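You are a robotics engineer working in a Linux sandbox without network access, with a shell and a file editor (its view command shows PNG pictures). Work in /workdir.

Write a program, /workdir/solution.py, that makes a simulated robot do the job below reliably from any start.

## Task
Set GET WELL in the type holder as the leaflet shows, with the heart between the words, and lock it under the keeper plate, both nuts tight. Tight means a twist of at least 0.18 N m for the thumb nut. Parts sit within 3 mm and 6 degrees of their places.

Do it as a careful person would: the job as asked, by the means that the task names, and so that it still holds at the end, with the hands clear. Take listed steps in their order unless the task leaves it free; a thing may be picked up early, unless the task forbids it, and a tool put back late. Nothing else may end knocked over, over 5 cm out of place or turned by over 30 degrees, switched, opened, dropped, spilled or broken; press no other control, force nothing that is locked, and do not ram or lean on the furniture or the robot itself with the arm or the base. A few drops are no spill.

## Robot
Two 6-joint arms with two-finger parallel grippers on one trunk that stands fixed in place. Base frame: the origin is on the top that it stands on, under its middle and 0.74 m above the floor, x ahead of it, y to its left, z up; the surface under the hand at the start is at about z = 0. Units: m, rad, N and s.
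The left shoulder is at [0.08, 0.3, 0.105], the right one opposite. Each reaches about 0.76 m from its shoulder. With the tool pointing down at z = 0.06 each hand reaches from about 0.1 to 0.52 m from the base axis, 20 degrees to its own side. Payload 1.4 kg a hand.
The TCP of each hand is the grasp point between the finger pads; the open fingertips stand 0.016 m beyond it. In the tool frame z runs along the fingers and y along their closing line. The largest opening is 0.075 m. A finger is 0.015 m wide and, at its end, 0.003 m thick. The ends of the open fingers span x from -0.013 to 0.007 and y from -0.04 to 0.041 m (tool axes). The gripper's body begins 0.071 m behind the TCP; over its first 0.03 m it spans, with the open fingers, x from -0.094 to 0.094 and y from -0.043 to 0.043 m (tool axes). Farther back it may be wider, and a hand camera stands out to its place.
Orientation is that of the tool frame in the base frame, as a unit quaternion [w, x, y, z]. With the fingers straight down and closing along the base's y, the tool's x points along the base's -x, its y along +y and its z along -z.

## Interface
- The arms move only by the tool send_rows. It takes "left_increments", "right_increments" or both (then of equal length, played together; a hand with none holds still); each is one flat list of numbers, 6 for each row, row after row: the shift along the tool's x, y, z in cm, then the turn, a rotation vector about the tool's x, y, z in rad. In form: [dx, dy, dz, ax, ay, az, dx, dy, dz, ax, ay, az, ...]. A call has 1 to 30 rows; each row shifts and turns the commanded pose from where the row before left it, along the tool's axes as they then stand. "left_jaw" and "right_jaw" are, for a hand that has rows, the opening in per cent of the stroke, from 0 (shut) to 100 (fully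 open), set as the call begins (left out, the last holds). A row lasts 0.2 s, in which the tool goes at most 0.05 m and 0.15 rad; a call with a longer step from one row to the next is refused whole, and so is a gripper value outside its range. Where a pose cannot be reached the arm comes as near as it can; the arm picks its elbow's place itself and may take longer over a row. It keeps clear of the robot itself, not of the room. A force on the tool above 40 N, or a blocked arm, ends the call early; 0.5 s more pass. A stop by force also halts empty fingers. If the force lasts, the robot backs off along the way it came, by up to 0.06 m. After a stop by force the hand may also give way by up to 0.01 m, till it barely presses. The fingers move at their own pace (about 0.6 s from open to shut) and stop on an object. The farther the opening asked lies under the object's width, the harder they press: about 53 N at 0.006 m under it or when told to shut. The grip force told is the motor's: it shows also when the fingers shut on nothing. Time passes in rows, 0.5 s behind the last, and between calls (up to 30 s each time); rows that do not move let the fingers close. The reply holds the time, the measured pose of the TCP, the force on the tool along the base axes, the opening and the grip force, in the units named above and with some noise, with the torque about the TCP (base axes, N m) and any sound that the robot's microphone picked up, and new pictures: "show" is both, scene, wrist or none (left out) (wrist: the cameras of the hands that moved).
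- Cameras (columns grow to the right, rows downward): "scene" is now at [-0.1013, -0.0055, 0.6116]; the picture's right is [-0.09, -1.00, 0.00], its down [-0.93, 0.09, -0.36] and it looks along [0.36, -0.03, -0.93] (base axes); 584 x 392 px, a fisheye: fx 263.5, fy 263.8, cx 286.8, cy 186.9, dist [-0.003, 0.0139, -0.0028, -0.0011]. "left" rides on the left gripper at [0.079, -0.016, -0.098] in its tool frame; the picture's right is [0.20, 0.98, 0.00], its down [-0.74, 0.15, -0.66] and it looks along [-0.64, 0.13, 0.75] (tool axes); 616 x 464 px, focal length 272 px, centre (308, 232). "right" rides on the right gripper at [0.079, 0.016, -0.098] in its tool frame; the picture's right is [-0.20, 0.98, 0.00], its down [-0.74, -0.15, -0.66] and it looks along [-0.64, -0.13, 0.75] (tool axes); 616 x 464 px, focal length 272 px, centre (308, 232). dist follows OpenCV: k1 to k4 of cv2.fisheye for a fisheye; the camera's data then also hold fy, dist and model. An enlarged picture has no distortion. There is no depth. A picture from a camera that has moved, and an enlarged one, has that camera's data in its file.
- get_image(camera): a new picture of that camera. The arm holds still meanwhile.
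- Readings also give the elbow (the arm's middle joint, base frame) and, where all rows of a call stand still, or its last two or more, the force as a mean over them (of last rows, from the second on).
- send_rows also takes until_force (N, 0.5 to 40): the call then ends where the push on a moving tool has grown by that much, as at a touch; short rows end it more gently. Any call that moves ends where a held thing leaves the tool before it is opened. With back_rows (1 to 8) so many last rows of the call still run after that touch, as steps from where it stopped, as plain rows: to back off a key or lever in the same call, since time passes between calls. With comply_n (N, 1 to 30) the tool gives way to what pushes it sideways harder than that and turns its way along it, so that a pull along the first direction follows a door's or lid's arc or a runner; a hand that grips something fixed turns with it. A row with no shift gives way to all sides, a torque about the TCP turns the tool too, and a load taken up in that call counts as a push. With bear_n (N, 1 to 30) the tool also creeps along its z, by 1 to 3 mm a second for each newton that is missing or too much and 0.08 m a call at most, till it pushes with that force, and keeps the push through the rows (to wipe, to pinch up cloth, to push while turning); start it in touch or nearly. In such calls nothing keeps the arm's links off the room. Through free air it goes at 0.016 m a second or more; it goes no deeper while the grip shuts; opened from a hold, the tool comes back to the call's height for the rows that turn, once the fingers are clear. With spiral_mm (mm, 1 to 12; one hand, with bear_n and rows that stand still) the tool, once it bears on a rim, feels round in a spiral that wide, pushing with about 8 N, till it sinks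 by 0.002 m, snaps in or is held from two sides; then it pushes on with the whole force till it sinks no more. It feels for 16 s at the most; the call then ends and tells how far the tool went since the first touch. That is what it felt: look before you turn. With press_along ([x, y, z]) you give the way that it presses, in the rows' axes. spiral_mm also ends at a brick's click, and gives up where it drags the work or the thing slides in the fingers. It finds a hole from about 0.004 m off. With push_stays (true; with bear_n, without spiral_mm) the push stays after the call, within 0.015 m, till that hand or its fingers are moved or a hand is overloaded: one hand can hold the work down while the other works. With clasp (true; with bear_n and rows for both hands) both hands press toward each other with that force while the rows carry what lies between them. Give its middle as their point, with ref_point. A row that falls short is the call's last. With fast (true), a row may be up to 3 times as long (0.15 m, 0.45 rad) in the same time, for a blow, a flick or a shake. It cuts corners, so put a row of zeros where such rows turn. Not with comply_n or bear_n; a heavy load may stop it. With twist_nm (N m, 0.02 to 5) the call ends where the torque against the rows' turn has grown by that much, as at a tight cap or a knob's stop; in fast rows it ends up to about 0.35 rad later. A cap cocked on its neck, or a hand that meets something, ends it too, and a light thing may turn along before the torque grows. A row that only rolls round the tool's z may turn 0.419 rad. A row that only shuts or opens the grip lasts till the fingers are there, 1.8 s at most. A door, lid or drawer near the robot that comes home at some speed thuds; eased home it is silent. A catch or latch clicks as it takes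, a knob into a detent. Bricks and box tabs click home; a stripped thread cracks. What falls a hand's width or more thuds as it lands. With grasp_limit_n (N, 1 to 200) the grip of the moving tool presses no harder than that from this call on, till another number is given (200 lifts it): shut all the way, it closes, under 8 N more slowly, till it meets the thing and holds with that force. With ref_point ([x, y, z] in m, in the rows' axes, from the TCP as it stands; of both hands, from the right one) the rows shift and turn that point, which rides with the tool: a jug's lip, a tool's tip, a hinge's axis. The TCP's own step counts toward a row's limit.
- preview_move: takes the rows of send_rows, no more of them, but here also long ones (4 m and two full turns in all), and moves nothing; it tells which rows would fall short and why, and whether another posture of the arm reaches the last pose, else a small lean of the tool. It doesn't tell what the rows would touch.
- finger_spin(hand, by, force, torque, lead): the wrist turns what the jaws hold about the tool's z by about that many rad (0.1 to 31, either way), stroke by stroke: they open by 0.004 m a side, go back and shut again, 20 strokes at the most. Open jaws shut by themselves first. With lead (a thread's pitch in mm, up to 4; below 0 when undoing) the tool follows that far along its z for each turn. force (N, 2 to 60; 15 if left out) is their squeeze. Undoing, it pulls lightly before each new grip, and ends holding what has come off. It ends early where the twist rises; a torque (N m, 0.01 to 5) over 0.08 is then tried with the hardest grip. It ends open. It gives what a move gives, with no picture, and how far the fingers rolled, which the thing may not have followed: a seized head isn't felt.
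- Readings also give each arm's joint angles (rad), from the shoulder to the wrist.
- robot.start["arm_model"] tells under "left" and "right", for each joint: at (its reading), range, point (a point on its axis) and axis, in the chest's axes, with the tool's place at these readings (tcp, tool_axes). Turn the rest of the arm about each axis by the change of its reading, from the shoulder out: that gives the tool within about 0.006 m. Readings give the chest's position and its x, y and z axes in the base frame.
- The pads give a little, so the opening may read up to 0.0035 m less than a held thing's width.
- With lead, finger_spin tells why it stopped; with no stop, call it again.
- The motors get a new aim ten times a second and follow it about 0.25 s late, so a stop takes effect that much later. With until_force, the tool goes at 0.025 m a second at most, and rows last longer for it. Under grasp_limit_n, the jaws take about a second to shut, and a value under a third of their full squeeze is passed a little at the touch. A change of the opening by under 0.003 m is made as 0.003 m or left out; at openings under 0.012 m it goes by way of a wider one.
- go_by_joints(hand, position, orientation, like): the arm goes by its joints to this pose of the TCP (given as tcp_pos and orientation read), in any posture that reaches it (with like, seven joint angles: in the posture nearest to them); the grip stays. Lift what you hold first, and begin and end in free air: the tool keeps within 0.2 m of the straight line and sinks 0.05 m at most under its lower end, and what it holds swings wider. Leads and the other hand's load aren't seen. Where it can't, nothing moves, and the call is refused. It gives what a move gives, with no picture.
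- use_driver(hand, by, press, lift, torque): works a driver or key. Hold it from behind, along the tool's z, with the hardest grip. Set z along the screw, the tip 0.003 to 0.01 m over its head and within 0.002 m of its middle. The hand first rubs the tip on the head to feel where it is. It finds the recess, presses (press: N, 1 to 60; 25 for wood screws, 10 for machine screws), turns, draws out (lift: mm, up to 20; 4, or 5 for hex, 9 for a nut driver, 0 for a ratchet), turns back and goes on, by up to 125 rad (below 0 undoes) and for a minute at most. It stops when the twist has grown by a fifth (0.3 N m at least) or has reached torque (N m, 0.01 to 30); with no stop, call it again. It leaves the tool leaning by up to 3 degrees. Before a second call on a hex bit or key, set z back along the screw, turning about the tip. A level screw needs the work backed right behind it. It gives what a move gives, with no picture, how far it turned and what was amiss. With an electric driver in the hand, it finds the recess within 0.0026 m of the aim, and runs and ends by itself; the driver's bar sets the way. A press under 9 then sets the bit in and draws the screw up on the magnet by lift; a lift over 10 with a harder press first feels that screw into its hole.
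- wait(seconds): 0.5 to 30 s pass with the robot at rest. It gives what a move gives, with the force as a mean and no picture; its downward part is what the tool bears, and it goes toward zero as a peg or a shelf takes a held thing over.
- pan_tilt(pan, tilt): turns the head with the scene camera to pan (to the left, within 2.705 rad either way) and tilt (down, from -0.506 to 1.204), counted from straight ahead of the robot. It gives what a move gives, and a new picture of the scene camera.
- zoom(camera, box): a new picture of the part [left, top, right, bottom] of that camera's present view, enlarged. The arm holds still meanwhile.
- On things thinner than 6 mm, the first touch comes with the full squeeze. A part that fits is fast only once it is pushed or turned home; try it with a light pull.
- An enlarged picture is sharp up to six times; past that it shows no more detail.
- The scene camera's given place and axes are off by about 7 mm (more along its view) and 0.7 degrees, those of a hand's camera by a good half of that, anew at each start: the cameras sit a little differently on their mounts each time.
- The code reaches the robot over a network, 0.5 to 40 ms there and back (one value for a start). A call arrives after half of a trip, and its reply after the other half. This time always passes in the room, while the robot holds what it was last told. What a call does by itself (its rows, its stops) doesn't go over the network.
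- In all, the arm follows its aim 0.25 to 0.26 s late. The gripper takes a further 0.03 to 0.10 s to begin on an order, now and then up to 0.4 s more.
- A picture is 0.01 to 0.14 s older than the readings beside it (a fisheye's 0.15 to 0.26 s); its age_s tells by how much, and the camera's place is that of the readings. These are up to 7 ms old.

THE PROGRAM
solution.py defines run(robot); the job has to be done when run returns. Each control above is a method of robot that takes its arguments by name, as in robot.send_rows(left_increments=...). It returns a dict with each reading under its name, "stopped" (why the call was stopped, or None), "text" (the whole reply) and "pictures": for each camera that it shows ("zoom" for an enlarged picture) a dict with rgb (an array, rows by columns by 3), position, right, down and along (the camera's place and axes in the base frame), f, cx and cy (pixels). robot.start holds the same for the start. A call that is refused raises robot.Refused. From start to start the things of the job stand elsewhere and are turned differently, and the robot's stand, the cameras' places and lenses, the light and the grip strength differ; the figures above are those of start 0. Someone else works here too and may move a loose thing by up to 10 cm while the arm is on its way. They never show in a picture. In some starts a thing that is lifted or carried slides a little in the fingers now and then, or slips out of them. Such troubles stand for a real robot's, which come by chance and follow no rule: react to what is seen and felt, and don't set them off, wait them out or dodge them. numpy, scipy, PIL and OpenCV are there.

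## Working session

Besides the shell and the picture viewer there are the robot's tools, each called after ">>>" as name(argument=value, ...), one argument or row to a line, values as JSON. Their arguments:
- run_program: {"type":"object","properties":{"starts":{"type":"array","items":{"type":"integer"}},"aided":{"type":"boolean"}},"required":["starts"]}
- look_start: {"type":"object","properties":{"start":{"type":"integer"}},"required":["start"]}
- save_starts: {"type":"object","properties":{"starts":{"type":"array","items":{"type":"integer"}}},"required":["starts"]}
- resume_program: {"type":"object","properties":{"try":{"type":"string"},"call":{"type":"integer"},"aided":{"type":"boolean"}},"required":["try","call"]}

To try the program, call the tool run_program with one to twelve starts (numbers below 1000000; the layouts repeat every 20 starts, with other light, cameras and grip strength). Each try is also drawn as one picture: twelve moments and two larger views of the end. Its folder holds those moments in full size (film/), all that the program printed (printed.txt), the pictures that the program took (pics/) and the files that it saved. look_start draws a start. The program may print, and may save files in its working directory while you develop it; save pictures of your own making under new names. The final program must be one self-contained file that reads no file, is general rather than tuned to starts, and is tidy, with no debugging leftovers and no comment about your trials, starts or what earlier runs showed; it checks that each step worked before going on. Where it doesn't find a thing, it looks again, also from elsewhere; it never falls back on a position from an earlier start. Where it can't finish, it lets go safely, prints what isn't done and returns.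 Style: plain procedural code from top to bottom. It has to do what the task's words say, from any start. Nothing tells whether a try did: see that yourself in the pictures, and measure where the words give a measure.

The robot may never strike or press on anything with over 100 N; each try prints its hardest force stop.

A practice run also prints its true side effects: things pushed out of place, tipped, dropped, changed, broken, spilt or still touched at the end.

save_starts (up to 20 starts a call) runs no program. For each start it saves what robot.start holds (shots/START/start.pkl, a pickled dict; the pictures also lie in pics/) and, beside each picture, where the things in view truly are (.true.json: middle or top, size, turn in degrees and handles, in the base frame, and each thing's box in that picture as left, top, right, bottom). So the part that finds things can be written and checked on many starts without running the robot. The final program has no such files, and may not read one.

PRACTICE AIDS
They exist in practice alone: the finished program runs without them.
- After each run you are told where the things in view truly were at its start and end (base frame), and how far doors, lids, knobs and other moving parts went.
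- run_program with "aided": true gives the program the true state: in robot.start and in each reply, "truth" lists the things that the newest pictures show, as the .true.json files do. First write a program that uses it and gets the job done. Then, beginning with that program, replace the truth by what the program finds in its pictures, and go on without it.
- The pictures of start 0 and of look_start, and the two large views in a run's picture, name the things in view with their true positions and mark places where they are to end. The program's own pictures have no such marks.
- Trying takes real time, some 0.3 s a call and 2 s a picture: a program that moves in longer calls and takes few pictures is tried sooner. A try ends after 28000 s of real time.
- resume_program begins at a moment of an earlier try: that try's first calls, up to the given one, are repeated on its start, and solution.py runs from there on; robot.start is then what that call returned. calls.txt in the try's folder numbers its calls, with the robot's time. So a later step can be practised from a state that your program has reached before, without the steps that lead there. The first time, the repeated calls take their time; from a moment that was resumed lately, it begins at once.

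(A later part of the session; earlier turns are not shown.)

```bash
cd /workdir; ls; ls runs; for s in 0 12 9; do echo == $s; grep -v '^$' runs/008_start$s/printed.txt | head -80; done
```

```text
__pycache__
build.sh
dev
mont.py
pics
runs
shots
solution.py
src
start0
tab.py
002_start1
003_start0
004_start0
005_start0
006_start10
006_start18
006_start5
006_start8
007_start4
008_start0
008_start12
008_start9
== 0
[1] step 0.8 [ 0.1 -0.2  0.   0.  -0.1 -0.1] time: 0.8
left_tcp_pos: [0.398, 0.2946, 0.1167]
left_orientation: [-0.001, -0.003, 1.0, -0.004]
left_force: [-0.3, 0.3, -0.5]
left_ft_torque: [0.0, 0.02, -0.01]
left_finger_gap: 0.075
left_gripper_for
[3] step 6.3 [ 0.1  0.3 -0.1  0.1 -0.  -0. ] time: 6.3
left_tcp_pos: [0.1703, 0.4744, 0.1605]
left_orientation: [0.0, -0.478, 0.878, 0.005]
left_force: [1.4, 0.9, 0.5]
left_ft_torque: [0.03, 0.05, -0.02]
left_finger_gap: 0.075
left_gripper_force
[5] fingers True [ 78.38  12.95 -98.19]
[22] offsets [ 0.   -0.24  6.08 -3.61  2.17 54.22] grid (-3.8 19.0 0.0 yaw 0.0 tilt 0.0) 7
[22]   res [-0.2  0.3 -0.7 -0.6  0.1  0.2]
[22]   res [ 0.6  0.7 -1.3 -0.2 -0.  -0.2]
[22]   res [-0.3  0.4  0.2  0.3 -0.1  0.1]
[22]   res [-0.7 -0.1  0.9  0.3  0.4  0.3]
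[22]   res [ 0.  -0.6 -0.1 -0.5  0.1 -0.2]
[22]   res [ 0.7 -0.6 -0.2  0.2  0.  -0.3]
[22]   res [-0.1 -0.1  2.1  0.4  0.2  0.1]
[23] preview True
[24] travel [ 0.8  1.1 -0.2 -0.1 -0.2 -0.1] [[-10. -12. -16. -12.  -8. -10.]
 [  4.  12.  12.   8.   6.  15.]]
[25]  look [-0.1  0.1  0.1  0.1 -0.   0. ]
[35]  move 9 [ 0.4 -0.3  0.  -0.1 -0.1  0. ] true [ 0.4 -0.3  0.  -0.1 -0.1  0. ]
[45]  move 9 [ 0.1 -0.9 -0.6 -0.1  0.1  0. ] true [ 0.5 -0.5 -1.3 -0.3  0.   0.2]
[51]  move 5 [ 0.2  0.3  0.2  0.  -0.1 -0. ] true [ 1.2 -1.2  0.9  0.  -0.3 -0.2]
[57]  move 5 [ 0.1  0.3 -0.1  0.2  0.  -0. ] true [ 0.5  0.  -0.2  0.1  0.  -0. ]
[58] preview True
[59] travel [-0.3 -3.4  2.6 -0.9 -0.3 -0.1] [[ -6. -19. -22.  -8.   1. -10.]
 [  2.  20.   6.  14.   9.  12.]]
[60]  look [ 1.3  3.   2.5  1.  -0.6  0.1]
[70]  move 9 [ 0.   0.1 -0.  -0.  -0.   0.1] true [-0.3 -0.9 -0.7  0.1 -0.  -0. ]
[75]  move 4 [ 0.1 -0.4  0.   0.1  0.1  0.2] true [ 0.1 -0.9 -0.2  0.1  0.1 -0.1]
[81]  move 5 [-0.1 -0.4 -0.2 -0.1  0.  -0.1] true [-0.2  0.8  0.2  0.  -0.   0.2]
[91]  move 9 [-0.9  0.3 -0.3  0.2  0.3  0.1] true [-0.1 -0.1 -0.   0.1  0.1  0.1]
[92] preview True
[93] travel [-0.4 -0.8 -1.4 -0.3  0.3 -0.4] [[ -6. -21. -22.  -7.  -8. -14.]
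 [  3.  22.   9.  17.   8.  14.]]
[94]  look [ 1.2 -0.7  1.1  0.4 -0.3 -0.4]
[101]  move 6 [ 0.2  0.2 -0.4 -0.1  0.3  0.1] true [-0.2  0.7 -1.  -0.   0.3  0.2]
[110]  move 8 [-0.4  0.1  0.1 -0.   0.2  0.1] true [-0.   0.5  0.1  0.1  0.   0.1]
[115]  move 4 [ 0.   0.2 -0.1 -0.2 -0.   0.3] true [-0.1  0.1 -0.4 -0.2  0.1  0.3]
[121]  move 5 [-0.2 -0.2  0.4  0.1  0.1 -0.1] true [-0.2  0.3  0.9 -0.1 -0.1  0.2]
[122] preview True
[123] travel [-0.5  0.6  2.1  0.3 -0.3  0.3] [[ -7. -15. -23. -10. -11.  -5.]
 [  3.  12.  14.  12.   5.  20.]]
[124]  look [ 1.2 -1.6 -0.4 -0.1  0.1 -0.2]
[129]  move 4 [ 0.1 -0.2  0.1  0.1  0.1  0. ] true [-0.1  0.2 -0.5 -0.1 -0.   0.1]
[139]  move 9 [-0.2  0.7  0.6 -0.  -0.2 -0.1] true [-0.1  1.4  1.1  0.4 -0.2  0.1]
[149]  move 9 [ 0.3  0.  -0.1 -0.2  0.1 -0.4] true [ 0.4 -0.  -0.3 -0.2 -0.  -0.4]
[159]  move 9 [-0.7 -0.1 -0.7 -0.1  0.1 -0.1] true [-0.5 -1.2 -0.6 -0.3  0.1 -0.3]
[162] step 171.9 [-3.  -2.5 -0.9 -0.4  0.2  0.1] time: 171.9
left_tcp_pos: [0.1674, 0.472, 0.1597]
left_orientation: [-0.002, -0.479, 0.878, 0.004]
left_force: [-1.3, -0.9, 0.3]
left_ft_torque: [-0.02, -0.05, -0.01]
left_finger_gap: 0.075
left_gripp
[164] fingers True [ 70.38 -17.21 -87.02]
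[177] offsets [ 0.   -3.85  8.06  1.98 35.93 20.39] grid (-3.5 21.6 0.0 yaw 0.2 tilt 0.0) 7
[177]   res [ 0.1 -0.4 -0.3  0.5  0.  -0.1]
[177]   res [ 0.3  0.  -0.5  0.  -0.2  0.1]
[177]   res [ 0.3 -0.5  0.8 -0.4 -0.1 -0.1]
[177]   res [-1.1 -0.4  0.6 -0.4  0.3 -0.1]
[177]   res [ 0.   0.6 -0.3  0.   0.1  0. ]
[177]   res [ 0.1  0.8 -0.1  0.4  0.   0.2]
[177]   res [ 0.1  0.1  0.2 -0.1  0.2 -0.1]
calls 178 cpu 6
== 12
[1] step 0.8 [ 0.  -0.3  0.  -0.1 -0.   0. ] time: 0.8
left_tcp_pos: [0.3965, 0.2933, 0.1176]
left_orientation: [-0.003, -0.002, 1.0, -0.008]
left_force: [-0.6, -0.1, 0.3]
left_ft_torque: [-0.01, -0.02, -0.02]
left_finger_gap: 0.075
left_gripper
[3] step 6.3 [ 0.1  0.2  0.  -0.  -0.   0. ] time: 6.3
left_tcp_pos: [0.1705, 0.4733, 0.1613]
left_orientation: [-0.001, -0.479, 0.878, 0.0]
left_force: [0.6, 1.0, 0.9]
left_ft_torque: [-0.03, -0.02, -0.02]
left_finger_gap: 0.075
left_gripper_fo
[5] fingers True [ 72.55  18.35 -92.05]
[18] offsets [ 0.    0.07  4.07 22.41  1.16 72.98] grid (15.0 17.7 0.0 yaw 0.0 tilt 0.0) 7
[18]   res [ 0.2  0.7  0.  -0.4  0.   0.2]
[18]   res [ 0.7  0.3 -0.5 -0.  -0.1 -0.1]
[18]   res [ 0.3  0.1  0.7  0.3 -0.1  0.3]
[18]   res [-1.2  0.2  0.9  0.4  0.4  0.2]
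[18]   res [-0.6 -1.1 -0.7 -0.  -0.  -0.2]
[18]   res [ 0.2 -0.6  0.  -0.4 -0.  -0.3]
[18]   res [ 0.1  0.1 -0.2  0.2  0.1  0.1]
[19] preview True
[20] travel [-1.7  0.2  1.6  0.3 -0.2 -0.1] [[ -8. -16. -14.  -6.  -9. -11.]
 [  5.  15.  12.   9.  10.  13.]]
[21]  look [ 0.9 -1.7 -0.1 -0.4 -0.1 -0.2]
[31]  move 9 [ 0.1 -0.  -0.4 -0.1 -0.  -0. ] true [-0.2  0.7 -1.4  0.   0.1  0.2]
[39]  move 7 [ 0.1 -0.4  0.2 -0.1  0.1  0.2] true [-0.3  1.2  0.1  0.  -0.   0.3]
[42]  move 2 [-0.  -0.1 -0.5  0.  -0.   0.1] true [-0.3 -0.7 -0.3 -0.1  0.1  0.3]
[52]  move 9 [-0.1 -0.1  0.2 -0.1  0.  -0.1] true [ 0.5  0.1  0.7  0.1 -0.3 -0.2]
[53] preview True
[54] travel [ 1.  -0.4  3.6 -0.6 -0.1  0.4] [[ -5. -21. -18. -17.  -2. -11.]
 [  3.  13.  22.   7.   9.  10.]]
[55]  look [ 0.1  2.8  1.4  0.8 -0.3  0.2]
[65]  move 9 [-0.8  1.4 -1.   0.1  0.2  0.1] true [-0.4 -0.2 -1.9  0.   0.1 -0.2]
[70]  move 4 [ 0.1  0.3 -0.1 -0.   0.   0.1] true [-0.3 -0.2  0.6 -0.  -0.1  0.1]
[80]  move 9 [-0.7  0.1 -0.8  0.1  0.   0.1] true [-1.   1.7 -2.   0.2  0.5  0.1]
[90]  move 9 [ 4.1 -1.4  2.8 -0.4 -0.8 -0.1] true [ 4.  -0.9  3.  -0.2 -1.   0.1]
[91] preview True
[92] travel [-0.1 -2.2 -2.7 -0.1  0.6 -0.4] [[ -6. -27. -12.  -8.  -6. -16.]
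 [  8.  21.  14.  10.   8.   6.]]
[93]  look [ 0.7 -1.   0.6  0.1 -0.2 -0.3]
[103]  move 9 [ 0.4  0.1 -0.1 -0.  -0.2 -0.1] true [-0.1  1.6 -0.2  0.1 -0.1  0.3]
[112]  move 8 [ 0.1 -0.4  0.2 -0.   0.  -0. ] true [ 0.8 -0.4  0.1 -0.1 -0.3 -0. ]
[122]  move 9 [ 0.1  0.8  0.1  0.1 -0.1  0.1] true [-0.4 -0.1 -0.2  0.1  0.1 -0.1]
[128]  move 5 [0.2 0.  0.4 0.1 0.1 0. ] true [0.7 0.6 0.3 0.1 0.1 0. ]
[129] preview True
[130] travel [-3.1  0.   2.6  0.4 -0.2  0.3] [[  3. -13. -21.  -9. -10. -17.]
 [  8.  23.   7.  11.   8.   4.]]
[131]  look [ 0.4 -1.2 -0.4 -0.3  0.1 -0.1]
[141]  move 9 [-0.5  0.6  0.3  0.  -0.1  0.2] true [-0.8  1.6 -1.1  0.1 -0.2  0.3]
[151]  move 9 [-2.2 -0.2 -0.8 -0.3  0.3  0.1] true [-1.5 -1.3 -0.6 -0.4  0.3  0. ]
[155]  move 3 [ 0.2 -0.1 -0.1  0.1 -0.2 -0.2] true [ 0.  -0.4 -0.4 -0.  -0.1 -0.3]
[165]  move 9 [-1.1  0.   0.5 -0.3  0.1  0.1] true [-0.6  0.9  1.2  0.  -0.1  0. ]
[168] step 171.1 [-2.9 -2.9 -1.1 -0.2  0.3  0. ] time: 171.1
left_tcp_pos: [0.1677, 0.4704, 0.1602]
left_orientation: [-0.004, -0.479, 0.878, 0.0]
left_force: [-0.9, -0.6, -0.9]
left_ft_torque: [-0.01, 0.01, -0.01]
left_finger_gap: 0.075
left_grippe
[170] fingers True [  77.12  -13.47 -100.17]
[185] offsets [  0.    -2.78   2.37 -25.92  52.81 -38.19] grid (-17.9 21.4 0.0 yaw 0.9 tilt 0.0) 7
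[185]   res [ 0.2  0.1 -0.5  0.5  0.1 -0.2]
[185]   res [ 0.6 -0.5 -0.   0.1 -0.1  0.1]
[185]   res [-0.3 -0.9  0.7 -0.2 -0.  -0. ]
[185]   res [-0.5 -0.1  0.4 -0.3  0.4 -0.4]
[185]   res [-0.5  1.  -0.4  0.2 -0.1  0. ]
[185]   res [-0.2  0.1  0.2  0.   0.2 -0.1]
[185]   res [ 0.9  0.3  0.  -0.2 -0.   0.3]
calls 186 cpu 6
== 9
[1] step 0.8 [ 0.1 -0.4 -0.1 -0.  -0.  -0.1] time: 0.8
left_tcp_pos: [0.3978, 0.2935, 0.1169]
left_orientation: [-0.001, 0.0, 1.0, -0.005]
left_force: [0.3, 0.3, -0.6]
left_ft_torque: [-0.01, -0.02, -0.02]
left_finger_gap: 0.0751
left_gripper_fo
[3] step 6.2 [ 0.1  0.3 -0.1 -0.  -0.   0. ] time: 6.2
left_tcp_pos: [0.1713, 0.473, 0.1597]
left_orientation: [-0.003, -0.477, 0.879, -0.001]
left_force: [0.3, 0.3, 0.6]
left_ft_torque: [-0.01, -0.01, 0.01]
left_finger_gap: 0.0751
left_gripper_
[5] fingers True [ 72.91  18.91 -94.42]
[18] offsets [  0.    -3.24  11.9   44.78  -7.28 -12.39] grid (16.5 14.2 0.0 yaw -0.2 tilt 0.0) 7
[18]   res [ 0.  -0.3  0.3 -0.1 -0.   0.3]
[18]   res [ 0.6  0.1 -0.3  0.1 -0.2  0.1]
[18]   res [0.3 0.6 0.2 0.3 0.  0.2]
[18]   res [-1.3  0.5  0.7  0.1  0.3  0.1]
[18]   res [-0.2 -1.  -0.3 -0.   0.  -0.2]
[18]   res [ 0.4 -0.4  0.1 -0.2 -0.  -0.2]
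[18]   res [ 0.   0.5 -0.9 -0.1  0.1 -0. ]
[19] preview True
[20] travel [ 0.7 -1.3  0.2  0.1 -0.1 -0.2] [[ -5. -14. -14.  -6.  -9. -11.]
 [  8.  12.  11.  10.   7.  11.]]
[21]  look [ 0.8 -1.3  0.  -0.3 -0.2 -0.2]
[31]  move 9 [ 1.1  1.   1.3  0.1 -0.2 -0.2] true [ 0.7  1.6  0.2  0.2  0.1 -0. ]
[36]  move 4 [-0.  -0.2  0.5  0.1  0.1 -0.1] true [-0.4  0.4  0.8 -0.1 -0.  -0. ]
[44]  move 7 [ 0.3 -0.3  0.   0.1 -0.  -0. ] true [ 0.2  0.3 -0.2  0.2  0.1  0. ]
[47]  move 2 [ 0.5 -0.2  0.2 -0.  -0.  -0.1] true [-0.3  0.1  0.1  0.1  0.1  0.1]
[48] preview True
[49] travel [ 0.7  0.3  2.6 -0.4 -0.4  0.9] [[ -4. -19. -18.  -9.  -9. -12.]
 [  4.  19.  10.   6.   6.   8.]]
[50]  look [0.  2.6 0.8 0.1 0.1 0.2]
[60]  move 9 [ 0.5  0.2  0.5 -0.  -0.   0.1] true [ 0.8 -1.3  0.1 -0.2 -0.1 -0.2]
[63]  move 2 [-0.1 -0.3  0.1 -0.1  0.2 -0.1] true [-0.7 -0.7 -0.5 -0.   0.4 -0.2]
[66]  move 2 [-0.1 -0.3  0.2 -0.   0.1 -0.1] true [ 0.7  0.4 -0.3 -0.2  0.   0.2]
[76]  move 9 [ 1.1 -0.3  0.9  0.  -0.3  0.2] true [ 0.6 -0.4  1.2  0.1 -0.2 -0.1]
[77] preview True
[78] travel [-0.7 -0.7 -0.7 -0.   0.2 -0.6] [[ -7. -24. -19.  -7.  -8. -12.]
 [  3.  17.  10.   9.   7.  12.]]
[79]  look [ 1.1 -0.5  0.4  0.2 -0.2 -0.3]
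[84]  move 4 [-0.2  0.1  0.   0.1 -0.  -0.4] true [-0.3  0.2 -0.1  0.1 -0.2 -0.3]
[94]  move 9 [ 0.6 -0.2  1.6  0.3 -0.4 -0. ] true [ 0.3  0.5  1.2  0.1 -0.2  0.2]
[104]  move 9 [-0.3 -0.1  0.6 -0.1  0.1 -0.1] true [ 0.6 -0.2  1.   0.1 -0.  -0.1]
[109]  move 4 [-0.1 -0.1  0.3 -0.   0.  -0.1] true [-0.6  0.3 -0.2 -0.1  0.2 -0. ]
[110] preview True
[111] travel [-1.2  2.   5.3  0.7 -0.6  0.1] [[  0.  -8. -22.  -6.  -7. -12.]
 [  8.  16.   8.  12.   3.  13.]]
[112]  look [ 0.  -1.5 -0.5 -0.3  0.2 -0.2]
[121]  move 8 [-0.1 -0.5  0.3  0.1 -0.1  0.2] true [-1.4  1.1 -0.9  0.  -0.1  0.4]
[125]  move 3 [-0.4 -0.1  0.4 -0.  -0.   0.1] true [-0.5  0.4  0.3 -0.1 -0.   0.2]
[135]  move 9 [ 0.6  1.   0.1  0.2 -0.3 -0.1] true [ 1.7 -0.  -0.1  0.2 -0.2 -0.2]
[140]  move 4 [ 0.2  0.1  0.3  0.   0.  -0.1] true [ 0.7 -1.   0.5 -0.1 -0.  -0.4]
[143] step 144.0 [-2.4 -1.9 -1.  -0.2  0.1  0.2] time: 144.0
left_tcp_pos: [0.169, 0.4711, 0.1587]
left_orientation: [-0.005, -0.478, 0.878, -0.002]
left_force: [-0.6, -0.6, -0.5]
left_ft_torque: [0.02, 0.0, 0.02]
left_finger_gap: 0.0751
left_grippe
[145] fingers True [ 78.92 -14.54 -96.38]
[158] offsets [ 0.   -2.91  7.28 20.83 -1.21  5.98] grid (-2.6 13.4 0.0 yaw -0.3 tilt 0.0) 7
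[158]   res [ 0.  -0.4 -0.2  0.2  0.  -0.2]
[158]   res [ 0.3 -0.3 -0.5 -0.1 -0.2  0. ]
[158]   res [ 0.3 -0.2  0.4 -0.3 -0.  -0.2]
[158]   res [-0.9 -0.2  0.8 -0.2  0.5 -0.3]
[158]   res [-0.2  1.2 -0.3  0.  -0.   0.2]
[158]   res [ 0.1  0.3  0.4  0.4 -0.   0.3]
[158]   res [ 0.1 -0.2 -0.3 -0.1  0.2 -0.1]
calls 159 cpu 5
```

```bash
cd /workdir; cat src/a_geometry.py src/b_things.py; cat build.sh dev/shim.py dev/x1.py
```

```text
"""Sets GET, a heart and WELL in the type holder and locks the row under the keeper plate.

Lengths are in millimetres and angles in radians, in the base frame. A pose is a 4 x 4 matrix.
"""
import itertools

import cv2
import numpy as np
from scipy.optimize import least_squares
from scipy.spatial import ConvexHull
from scipy.spatial.transform import Rotation

# ---------------------------------------------------------------- poses

X, Y, Z = np.eye(3)
DEGREE = np.pi / 180


def turn(vector):
    """The pose that turns by a rotation vector."""
    pose = np.eye(4)
    pose[:3, :3] = cv2.Rodrigues(np.array(vector, float))[0]
    return pose


def shift(vector):
    """The pose that shifts by a vector."""
    pose = np.eye(4)
    pose[:3, 3] = vector
    return pose


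def inverse(pose):
    return np.linalg.inv(pose)


def length(vector):
    return np.linalg.norm(vector, axis=-1)


def unit(vector):
    return vector / np.maximum(length(vector), 1e-12)[..., None]


def wrap(value, period=2 * np.pi):
    return (value + period / 2) % period - period / 2


def apply(pose, points):
    return np.asarray(points, float) @ pose[:3, :3].T + pose[:3, 3]


def turn_of(pose):
    return Rotation.from_matrix(pose[:3, :3]).as_rotvec()


def heading(pose):
    return np.arctan2(pose[1, 0], pose[0, 0])


def tilt_of(pose):
    return np.arccos(np.clip(pose[2, 2], -1, 1))


def nudged(pose, step):
    """The pose shifted by step[:3] and turned about its own origin by step[3:], both along the base axes."""
    result = turn(step[3:]) @ pose
    result[:3, 3] = pose[:3, 3] + step[:3]
    return result


def difference(pose, origin):
    """The step that nudges origin into pose."""
    return np.r_[pose[:3, 3] - origin[:3, 3], turn_of(pose @ inverse(origin))]


def standing(x, y, z, angle):
    return shift([x, y, z]) @ turn(Z * angle)


def box(half_x, half_y, low, high):
    """The corners of a box that is centred on the z axis."""
    return np.array(list(itertools.product((-half_x, half_x), (-half_y, half_y), (low, high))), float)


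def drum(radius, low, high, sides=12):
    """The corners of a prism round the z axis."""
    angles = np.arange(sides) * 2 * np.pi / sides
    return np.array([(radius * np.cos(a), radius * np.sin(a), z) for a in angles for z in (low, high)])


# ---------------------------------------------------------------- the things of the job

ROW = ("G", "E", "T", "heart", "W", "E", "L", "L")
MAT_TOP, GRID = 6.0, 25.0
HOLDER_TOP, POCKET_PITCH, POCKET_DEPTH = 23.0, 19.6, 7.0
STUD_X, STUD_TOP = 104.0, 22.0
SHOULDER, BLOCK_TOP = 12.4, 24.4
PLATE_SEAT, PLATE_THICKNESS, REST_TOP = 5.0, 6.0, 15.0
NUT_HEIGHT, THREAD_PITCH, TIGHT = 18.0, 1.0, 0.18
FINGERTIP = 16.0


def edge(start, end, face, other_face=None, step=1.5, trim=0.8):
    """Points of a straight edge, each with the edge's direction and the normals of the faces that meet there."""
    start, end = np.array(start, float), np.array(end, float)
    way, size = unit(end - start), length(end - start)
    points = start + np.linspace(trim, size - trim, max(2, int(size / step)))[:, None] * way
    rest = np.r_[way, face, face if other_face is None else other_face]
    return np.c_[points, np.tile(rest, (len(points), 1))]


def rim(half_x, half_y, z, face, other_face=None, at=(0, 0), **spacing):
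    """The edges of a level rectangle; a face is given by the outward and the upward part of its normal."""
    sides = []
    for out in (X, Y, -X, -Y):
        middle, half = np.r_[at, z] + out * [half_x, half_y, 0], np.cross(Z, out) * [half_x, half_y, 0]
        normals = [out * outward + Z * upward for outward, upward in (face, other_face or face)]
        sides.append(edge(middle - half, middle + half, *normals, **spacing))
    return np.vstack(sides)


def posts(half_x, half_y, low, high):
    """The upright edges of a box."""
    return np.vstack([edge((sx * half_x, sy * half_y, low), (sx * half_x, sy * half_y, high), sx * X, sy * Y)
                      for sx in (-1, 1) for sy in (-1, 1)])


def ring(radius, z, face, at=(0, 0), count=32):
    """The edge of a level circle."""
    angles = np.arange(count) * 2 * np.pi / count
    out = np.c_[np.cos(angles), np.sin(angles), 0 * angles]
    normals = out * face[0] + Z * face[1]
    return np.c_[np.r_[at, z] + radius * out, np.cross(Z, out), normals, normals]


def make_shape(edges, solids=(), cores=()):
    """edges show in pictures, solids hide other things, and cores hide the shape's own edges."""
    return {"edges": np.vstack(edges), "solids": list(solids), "cores": list(cores)}


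UP, SIDE, DOWN, BEVEL, UNDERCUT, INSIDE = (0, 1), (1, 0), (0, -1), (0.7, 0.7), (0.8, -0.6), (-1, 0)
POCKET_XS = (np.arange(len(ROW)) - (len(ROW) - 1) / 2) * POCKET_PITCH
STUD_XS = (-STUD_X, STUD_X)

# A block's origin is under its foot, and y points to the top of its letter.
BLOCK = make_shape(
    [rim(7.28, 8.26, BLOCK_TOP, UP, BEVEL), rim(8.03, 9.01, 23.67, SIDE, BEVEL), rim(8.03, 9.01, 12.25, SIDE),
     rim(7.72, 12.68, SHOULDER, UP, BEVEL), rim(8.06, 13.02, 12.1, SIDE, BEVEL), rim(8.06, 13.02, 1.66, SIDE, UNDERCUT),
     rim(7.0, 12.0, 0, DOWN, UNDERCUT), posts(8, 12.96, 1.66, 12), posts(8, 8.98, SHOULDER, 23.7)],
    [box(8.3, 13.3, 0.5, 12.7), box(8.3, 9.3, 12, 24.7)], [box(7.3, 12.3, 0.9, 11.8), box(7.4, 8.4, 5, 23.7)])

# The holder's origin is in its top face, x runs along the row and the red stripe lies at -y.
HOLDER = make_shape(
    [rim(124, 36, 0, UP, trim=6, step=2), rim(125, 37, -1, BEVEL, trim=6, step=2),
     rim(90, 1.95, 0, UP, at=(0, -32.45), step=2)]
    + [rim(9.08, 14.08, 0, UP, at=(x, 0), step=2) for x in POCKET_XS]
    + [rim(8.25, 13.28, -1.15, INSIDE, at=(x, 0), step=2, trim=2) for x in POCKET_XS]
    + [ring(*circle, (x, 0)) for x in STUD_XS for circle in ((12, 3.5, BEVEL), (12, 0, (1, -0.2)))]
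    + [ring(1.95, STUD_TOP, UP, (x, 0), 12) for x in STUD_XS],
    [box(125, 37, -17, 0)] + [drum(3.3, 0, STUD_TOP) + X * x for x in STUD_XS],
    [drum(radius, 0, top) + X * x for x in STUD_XS for radius, top in ((11.4, 3.4), (2.9, 20.5))])

# The plate's and a nut's origins are in their undersides.
PLATE = make_shape(
    [rim(118, 20, 5.55, UP, trim=7, step=2.5), rim(118, 20, 1, SIDE, trim=7, step=2.5),
     rim(78, 9.87, 5.55, UP, trim=2, step=2.5), rim(77.3, 9.5, 1.5, INSIDE, trim=2, step=2.5)]
    + [ring(3.44, 5.6, UP, (x, 0), 20) for x in STUD_XS],
    [box(118.5, 5.7, 0, 6) + Y * y for y in (-14.8, 14.8)] + [box(20.7, 20, 0, 6) + X * x for x in (-97.8, 97.8)],
    [box(116, 4.5, 1.5, 5.2) + Y * y for y in (-14.8, 14.8)])
NUT = make_shape(
    [ring(13.05, NUT_HEIGHT, UP, count=48), ring(14.05, 17, BEVEL, count=48), ring(14.05, 9, (1, -0.1), count=48),
     ring(3.73, NUT_HEIGHT, UP, count=40)],
    [drum(14.8, 8, NUT_HEIGHT), drum(8, 0, 9)], [drum(13, 9.5, 17.5)])


def finger_shape(gap):
    """Both fingers in the tool's frame: the outline that a hand camera sees when they are wide open, and their bulk."""
    inner = [(4, 0, 16), (-6.15, 0, 16), (-17.25, 0, 4), (-25.7, 0, -8), (-34.1, 0, -20)]
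    outer = [(5, 3.3, 11), (4.9, 5.7, -2), (5, 7.7, -13)]
    tip = [(6, -0.3, 16.5), (-7, -0.3, 16.5), (6, 3.2, 16.5), (-7, 3.2, 16.5)]
    waist = [(7, -0.3, -14), (-31, -0.3, -14), (6.5, 8.6, -14), (-31, 6, -14)]
    root = [(12, 2, -72), (-62, 2, -72), (12, 30, -52), (12, 22, -72), (-62, 16, -72)]
    edges, solids = [], []
    for side in (-1, 1):
        lines = [(np.array(line) + Y * gap / 2) * [1, side, 1] for line in (inner, outer, tip + waist, waist + root)]
        edges += [edge(start, end, X, -Z, step=1) for line in lines[:2] for start, end in zip(line, line[1:])]
        solids += lines[2:]
    return make_shape(edges, solids)


def sign_masks(step):
    """Pictures of the signs that a block may bear, as they lie on its face."""
    def arc(start, end):
        angles = np.linspace(start, end, 24) * DEGREE
        return np.c_[4.75 * np.cos(angles), 5.3 * np.sin(angles)]

    def bar(y, left, right):
        return [(left, y), (right, y)]

    def stem(x, top=5.1):
        return [(x, -5.1), (x, top)]

    strokes = {"E": [stem(-3.9), bar(5.2, -3.9, 3.8), bar(0, -3.9, 3.2), bar(-5.2, -3.9, 4.1)],
               "F": [stem(-3.4), bar(5.2, -3.4, 3.8), bar(-0.6, -3.4, 3.6)],
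               "L": [stem(-3.4), bar(-5.2, -3.4, 3.8)],
               "T": [stem(0), bar(5.2, -4.4, 4.4)],
               "W": [[(-5.6, 5.3), (-3, -5.3), (0, 5.3), (3, -5.3), (5.6, 5.3)]],
               "C": [arc(38, 322)],
               "G": [arc(40, 322), [(1.7, -0.7), (4.7, -0.7), (4.7, -3.6)]]}
    t = np.linspace(0, 2 * np.pi, 60)
    heart = 0.42 * np.c_[16 * np.sin(t) ** 3, 13 * np.cos(t) - 5 * np.cos(2 * t) - 2 * np.cos(3 * t) - np.cos(4 * t) + 2.5]
    masks = {}
    for name, lines in {**strokes, "heart": [heart]}.items():
        canvas = np.zeros((180, 160), np.uint8)
        lines = [np.round(np.array(line) * [10, -10] + [80, 90]).astype(np.int32) for line in lines]
        if name == "heart":
            cv2.fillPoly(canvas, lines, 255)
        else:
            cv2.polylines(canvas, lines, False, 255, 24)
        masks[name] = cv2.resize(canvas, (round(16 / step), round(18 / step)), interpolation=cv2.INTER_AREA) / 255
    return masks


#!/bin/bash
# build.sh [extra dev files...]  -> dev build ; build.sh final -> clean
cd /workdir
if [ "$1" = final ]; then cat src/[a-y]_*.py > solution.py; else cat src/[a-y]_*.py dev/shim.py "$@" > solution.py; fi
python -m py_compile solution.py && wc -l solution.py

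# ======== dev shim
import pickle as _pk, traceback as _tb, time as _time, base64 as _b64
np.set_printoptions(precision=2,suppress=True,linewidth=170)
LOG=[]
class Spy:
    def __init__(s,robot):
        s.r=robot;s.start=robot.start;s.Refused=robot.Refused;s.keep('start',{},robot.start)
    def keep(s,name,kw,r):
        e={k:v for k,v in r.items() if k!='pictures'};e['pictures']={}
        for c,p in r.get('pictures',{}).items():
            e['pictures'][c]={k:v for k,v in p.items() if k!='rgb'};e['pictures'][c]['png']=cv2.imencode('.png',np.ascontiguousarray(p['rgb']))[1].tobytes() if name=='start' else None
        LOG.append((name,kw,e))
    def __getattr__(s,name):
        def f(**kw):
            try: r=getattr(s.r,name)(**kw)
            except s.Refused as x: LOG.append((name,kw,str(x)));raise
            s.keep(name,kw,r);return r
        return f
def say(*a): print('[%d]'%(len(LOG)-1),*[round(float(x),2) if isinstance(x,(float,np.floating)) else x for x in a])
def dd(a,b): return (difference(a,b)*[1,1,1,1/DEGREE,1/DEGREE,1/DEGREE]).round(1)
def ps(p): return '(%.1f %.1f %.1f yaw %.1f tilt %.1f)'%(*p[:3,3],heading(p)/DEGREE,tilt_of(p)/DEGREE)
def watch(name,after):
    f=globals()[name]
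    def g(*a,**k):
        n=len(LOG);r=f(*a,**k);after(r,len(LOG)-n,*a,**k);return r
    globals()[name]=g
_run=globals().get('run')
def run(robot):
    t=_time.process_time()
    try: globals().get('experiment',_run)(Spy(robot))
    except Exception: print(_tb.format_exc())
    finally:
        if not getattr(robot,'replay',0): _pk.dump(LOG,open('log.pkl','wb'))
        print('calls',len(LOG),'cpu %.0f'%(_time.process_time()-t));print('\n'*3000)
watch('find_fingers',lambda r,n,arm:say('fingers',r,arm['mount'][:3,3]))
def _fa(r,n,arm,S):
    say('offsets',arm['offsets']*1e3,'grid',ps(arm['grid']),len(S))
    for j,seen in S:
        d=dd(inverse(arm['grid'])@tool_at(arm,j+arm['offsets'])@arm['mount'],seen);d[:2]=wrap(d[:2],25);say('  res',d)
watch('fit_arm',_fa)
watch('get_in_step',lambda r,n,arm:say('step',arm['reading']['time'],dd(read_pose(arm['reading'],arm['name']),arm['command']),arm['reading']['text'][:200]))
def experiment(robot):
    arms={h:make_arm(robot,h) for h in ('left','right')}
    get_in_step(arms['left']);park(arms['left'])
    arm=arms['right'];calibrate(arm)
    rng=np.random.default_rng(0)
    for x,y,yaw in ((300,-100,90),(400,-380,-30),(250,-250,90),(330,-40,60)):
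        T=standing(x,y,80,yaw*DEGREE)@DOWNWARD
        say('preview',clear_of_itself(arm,route(arm,tool_now(arm),T)))
        travel(arm,T);say('travel',dd(tool_now(arm),T),(arm['lag']*1e3).round());a=tool_now(arm);look(arm);say(' look',dd(tool_now(arm),a))
        for k in range(4):
            T=nudged(T,np.r_[rng.normal(0,2,2),-3,0,0,0]);n=len(LOG);move_to(arm,T,0.6);a=tool_now(arm);n=len(LOG)-n;look(arm);say(' move',n,dd(a,T),'true',dd(tool_now(arm),T))
    park(arm);calibrate(arms['left'])
```

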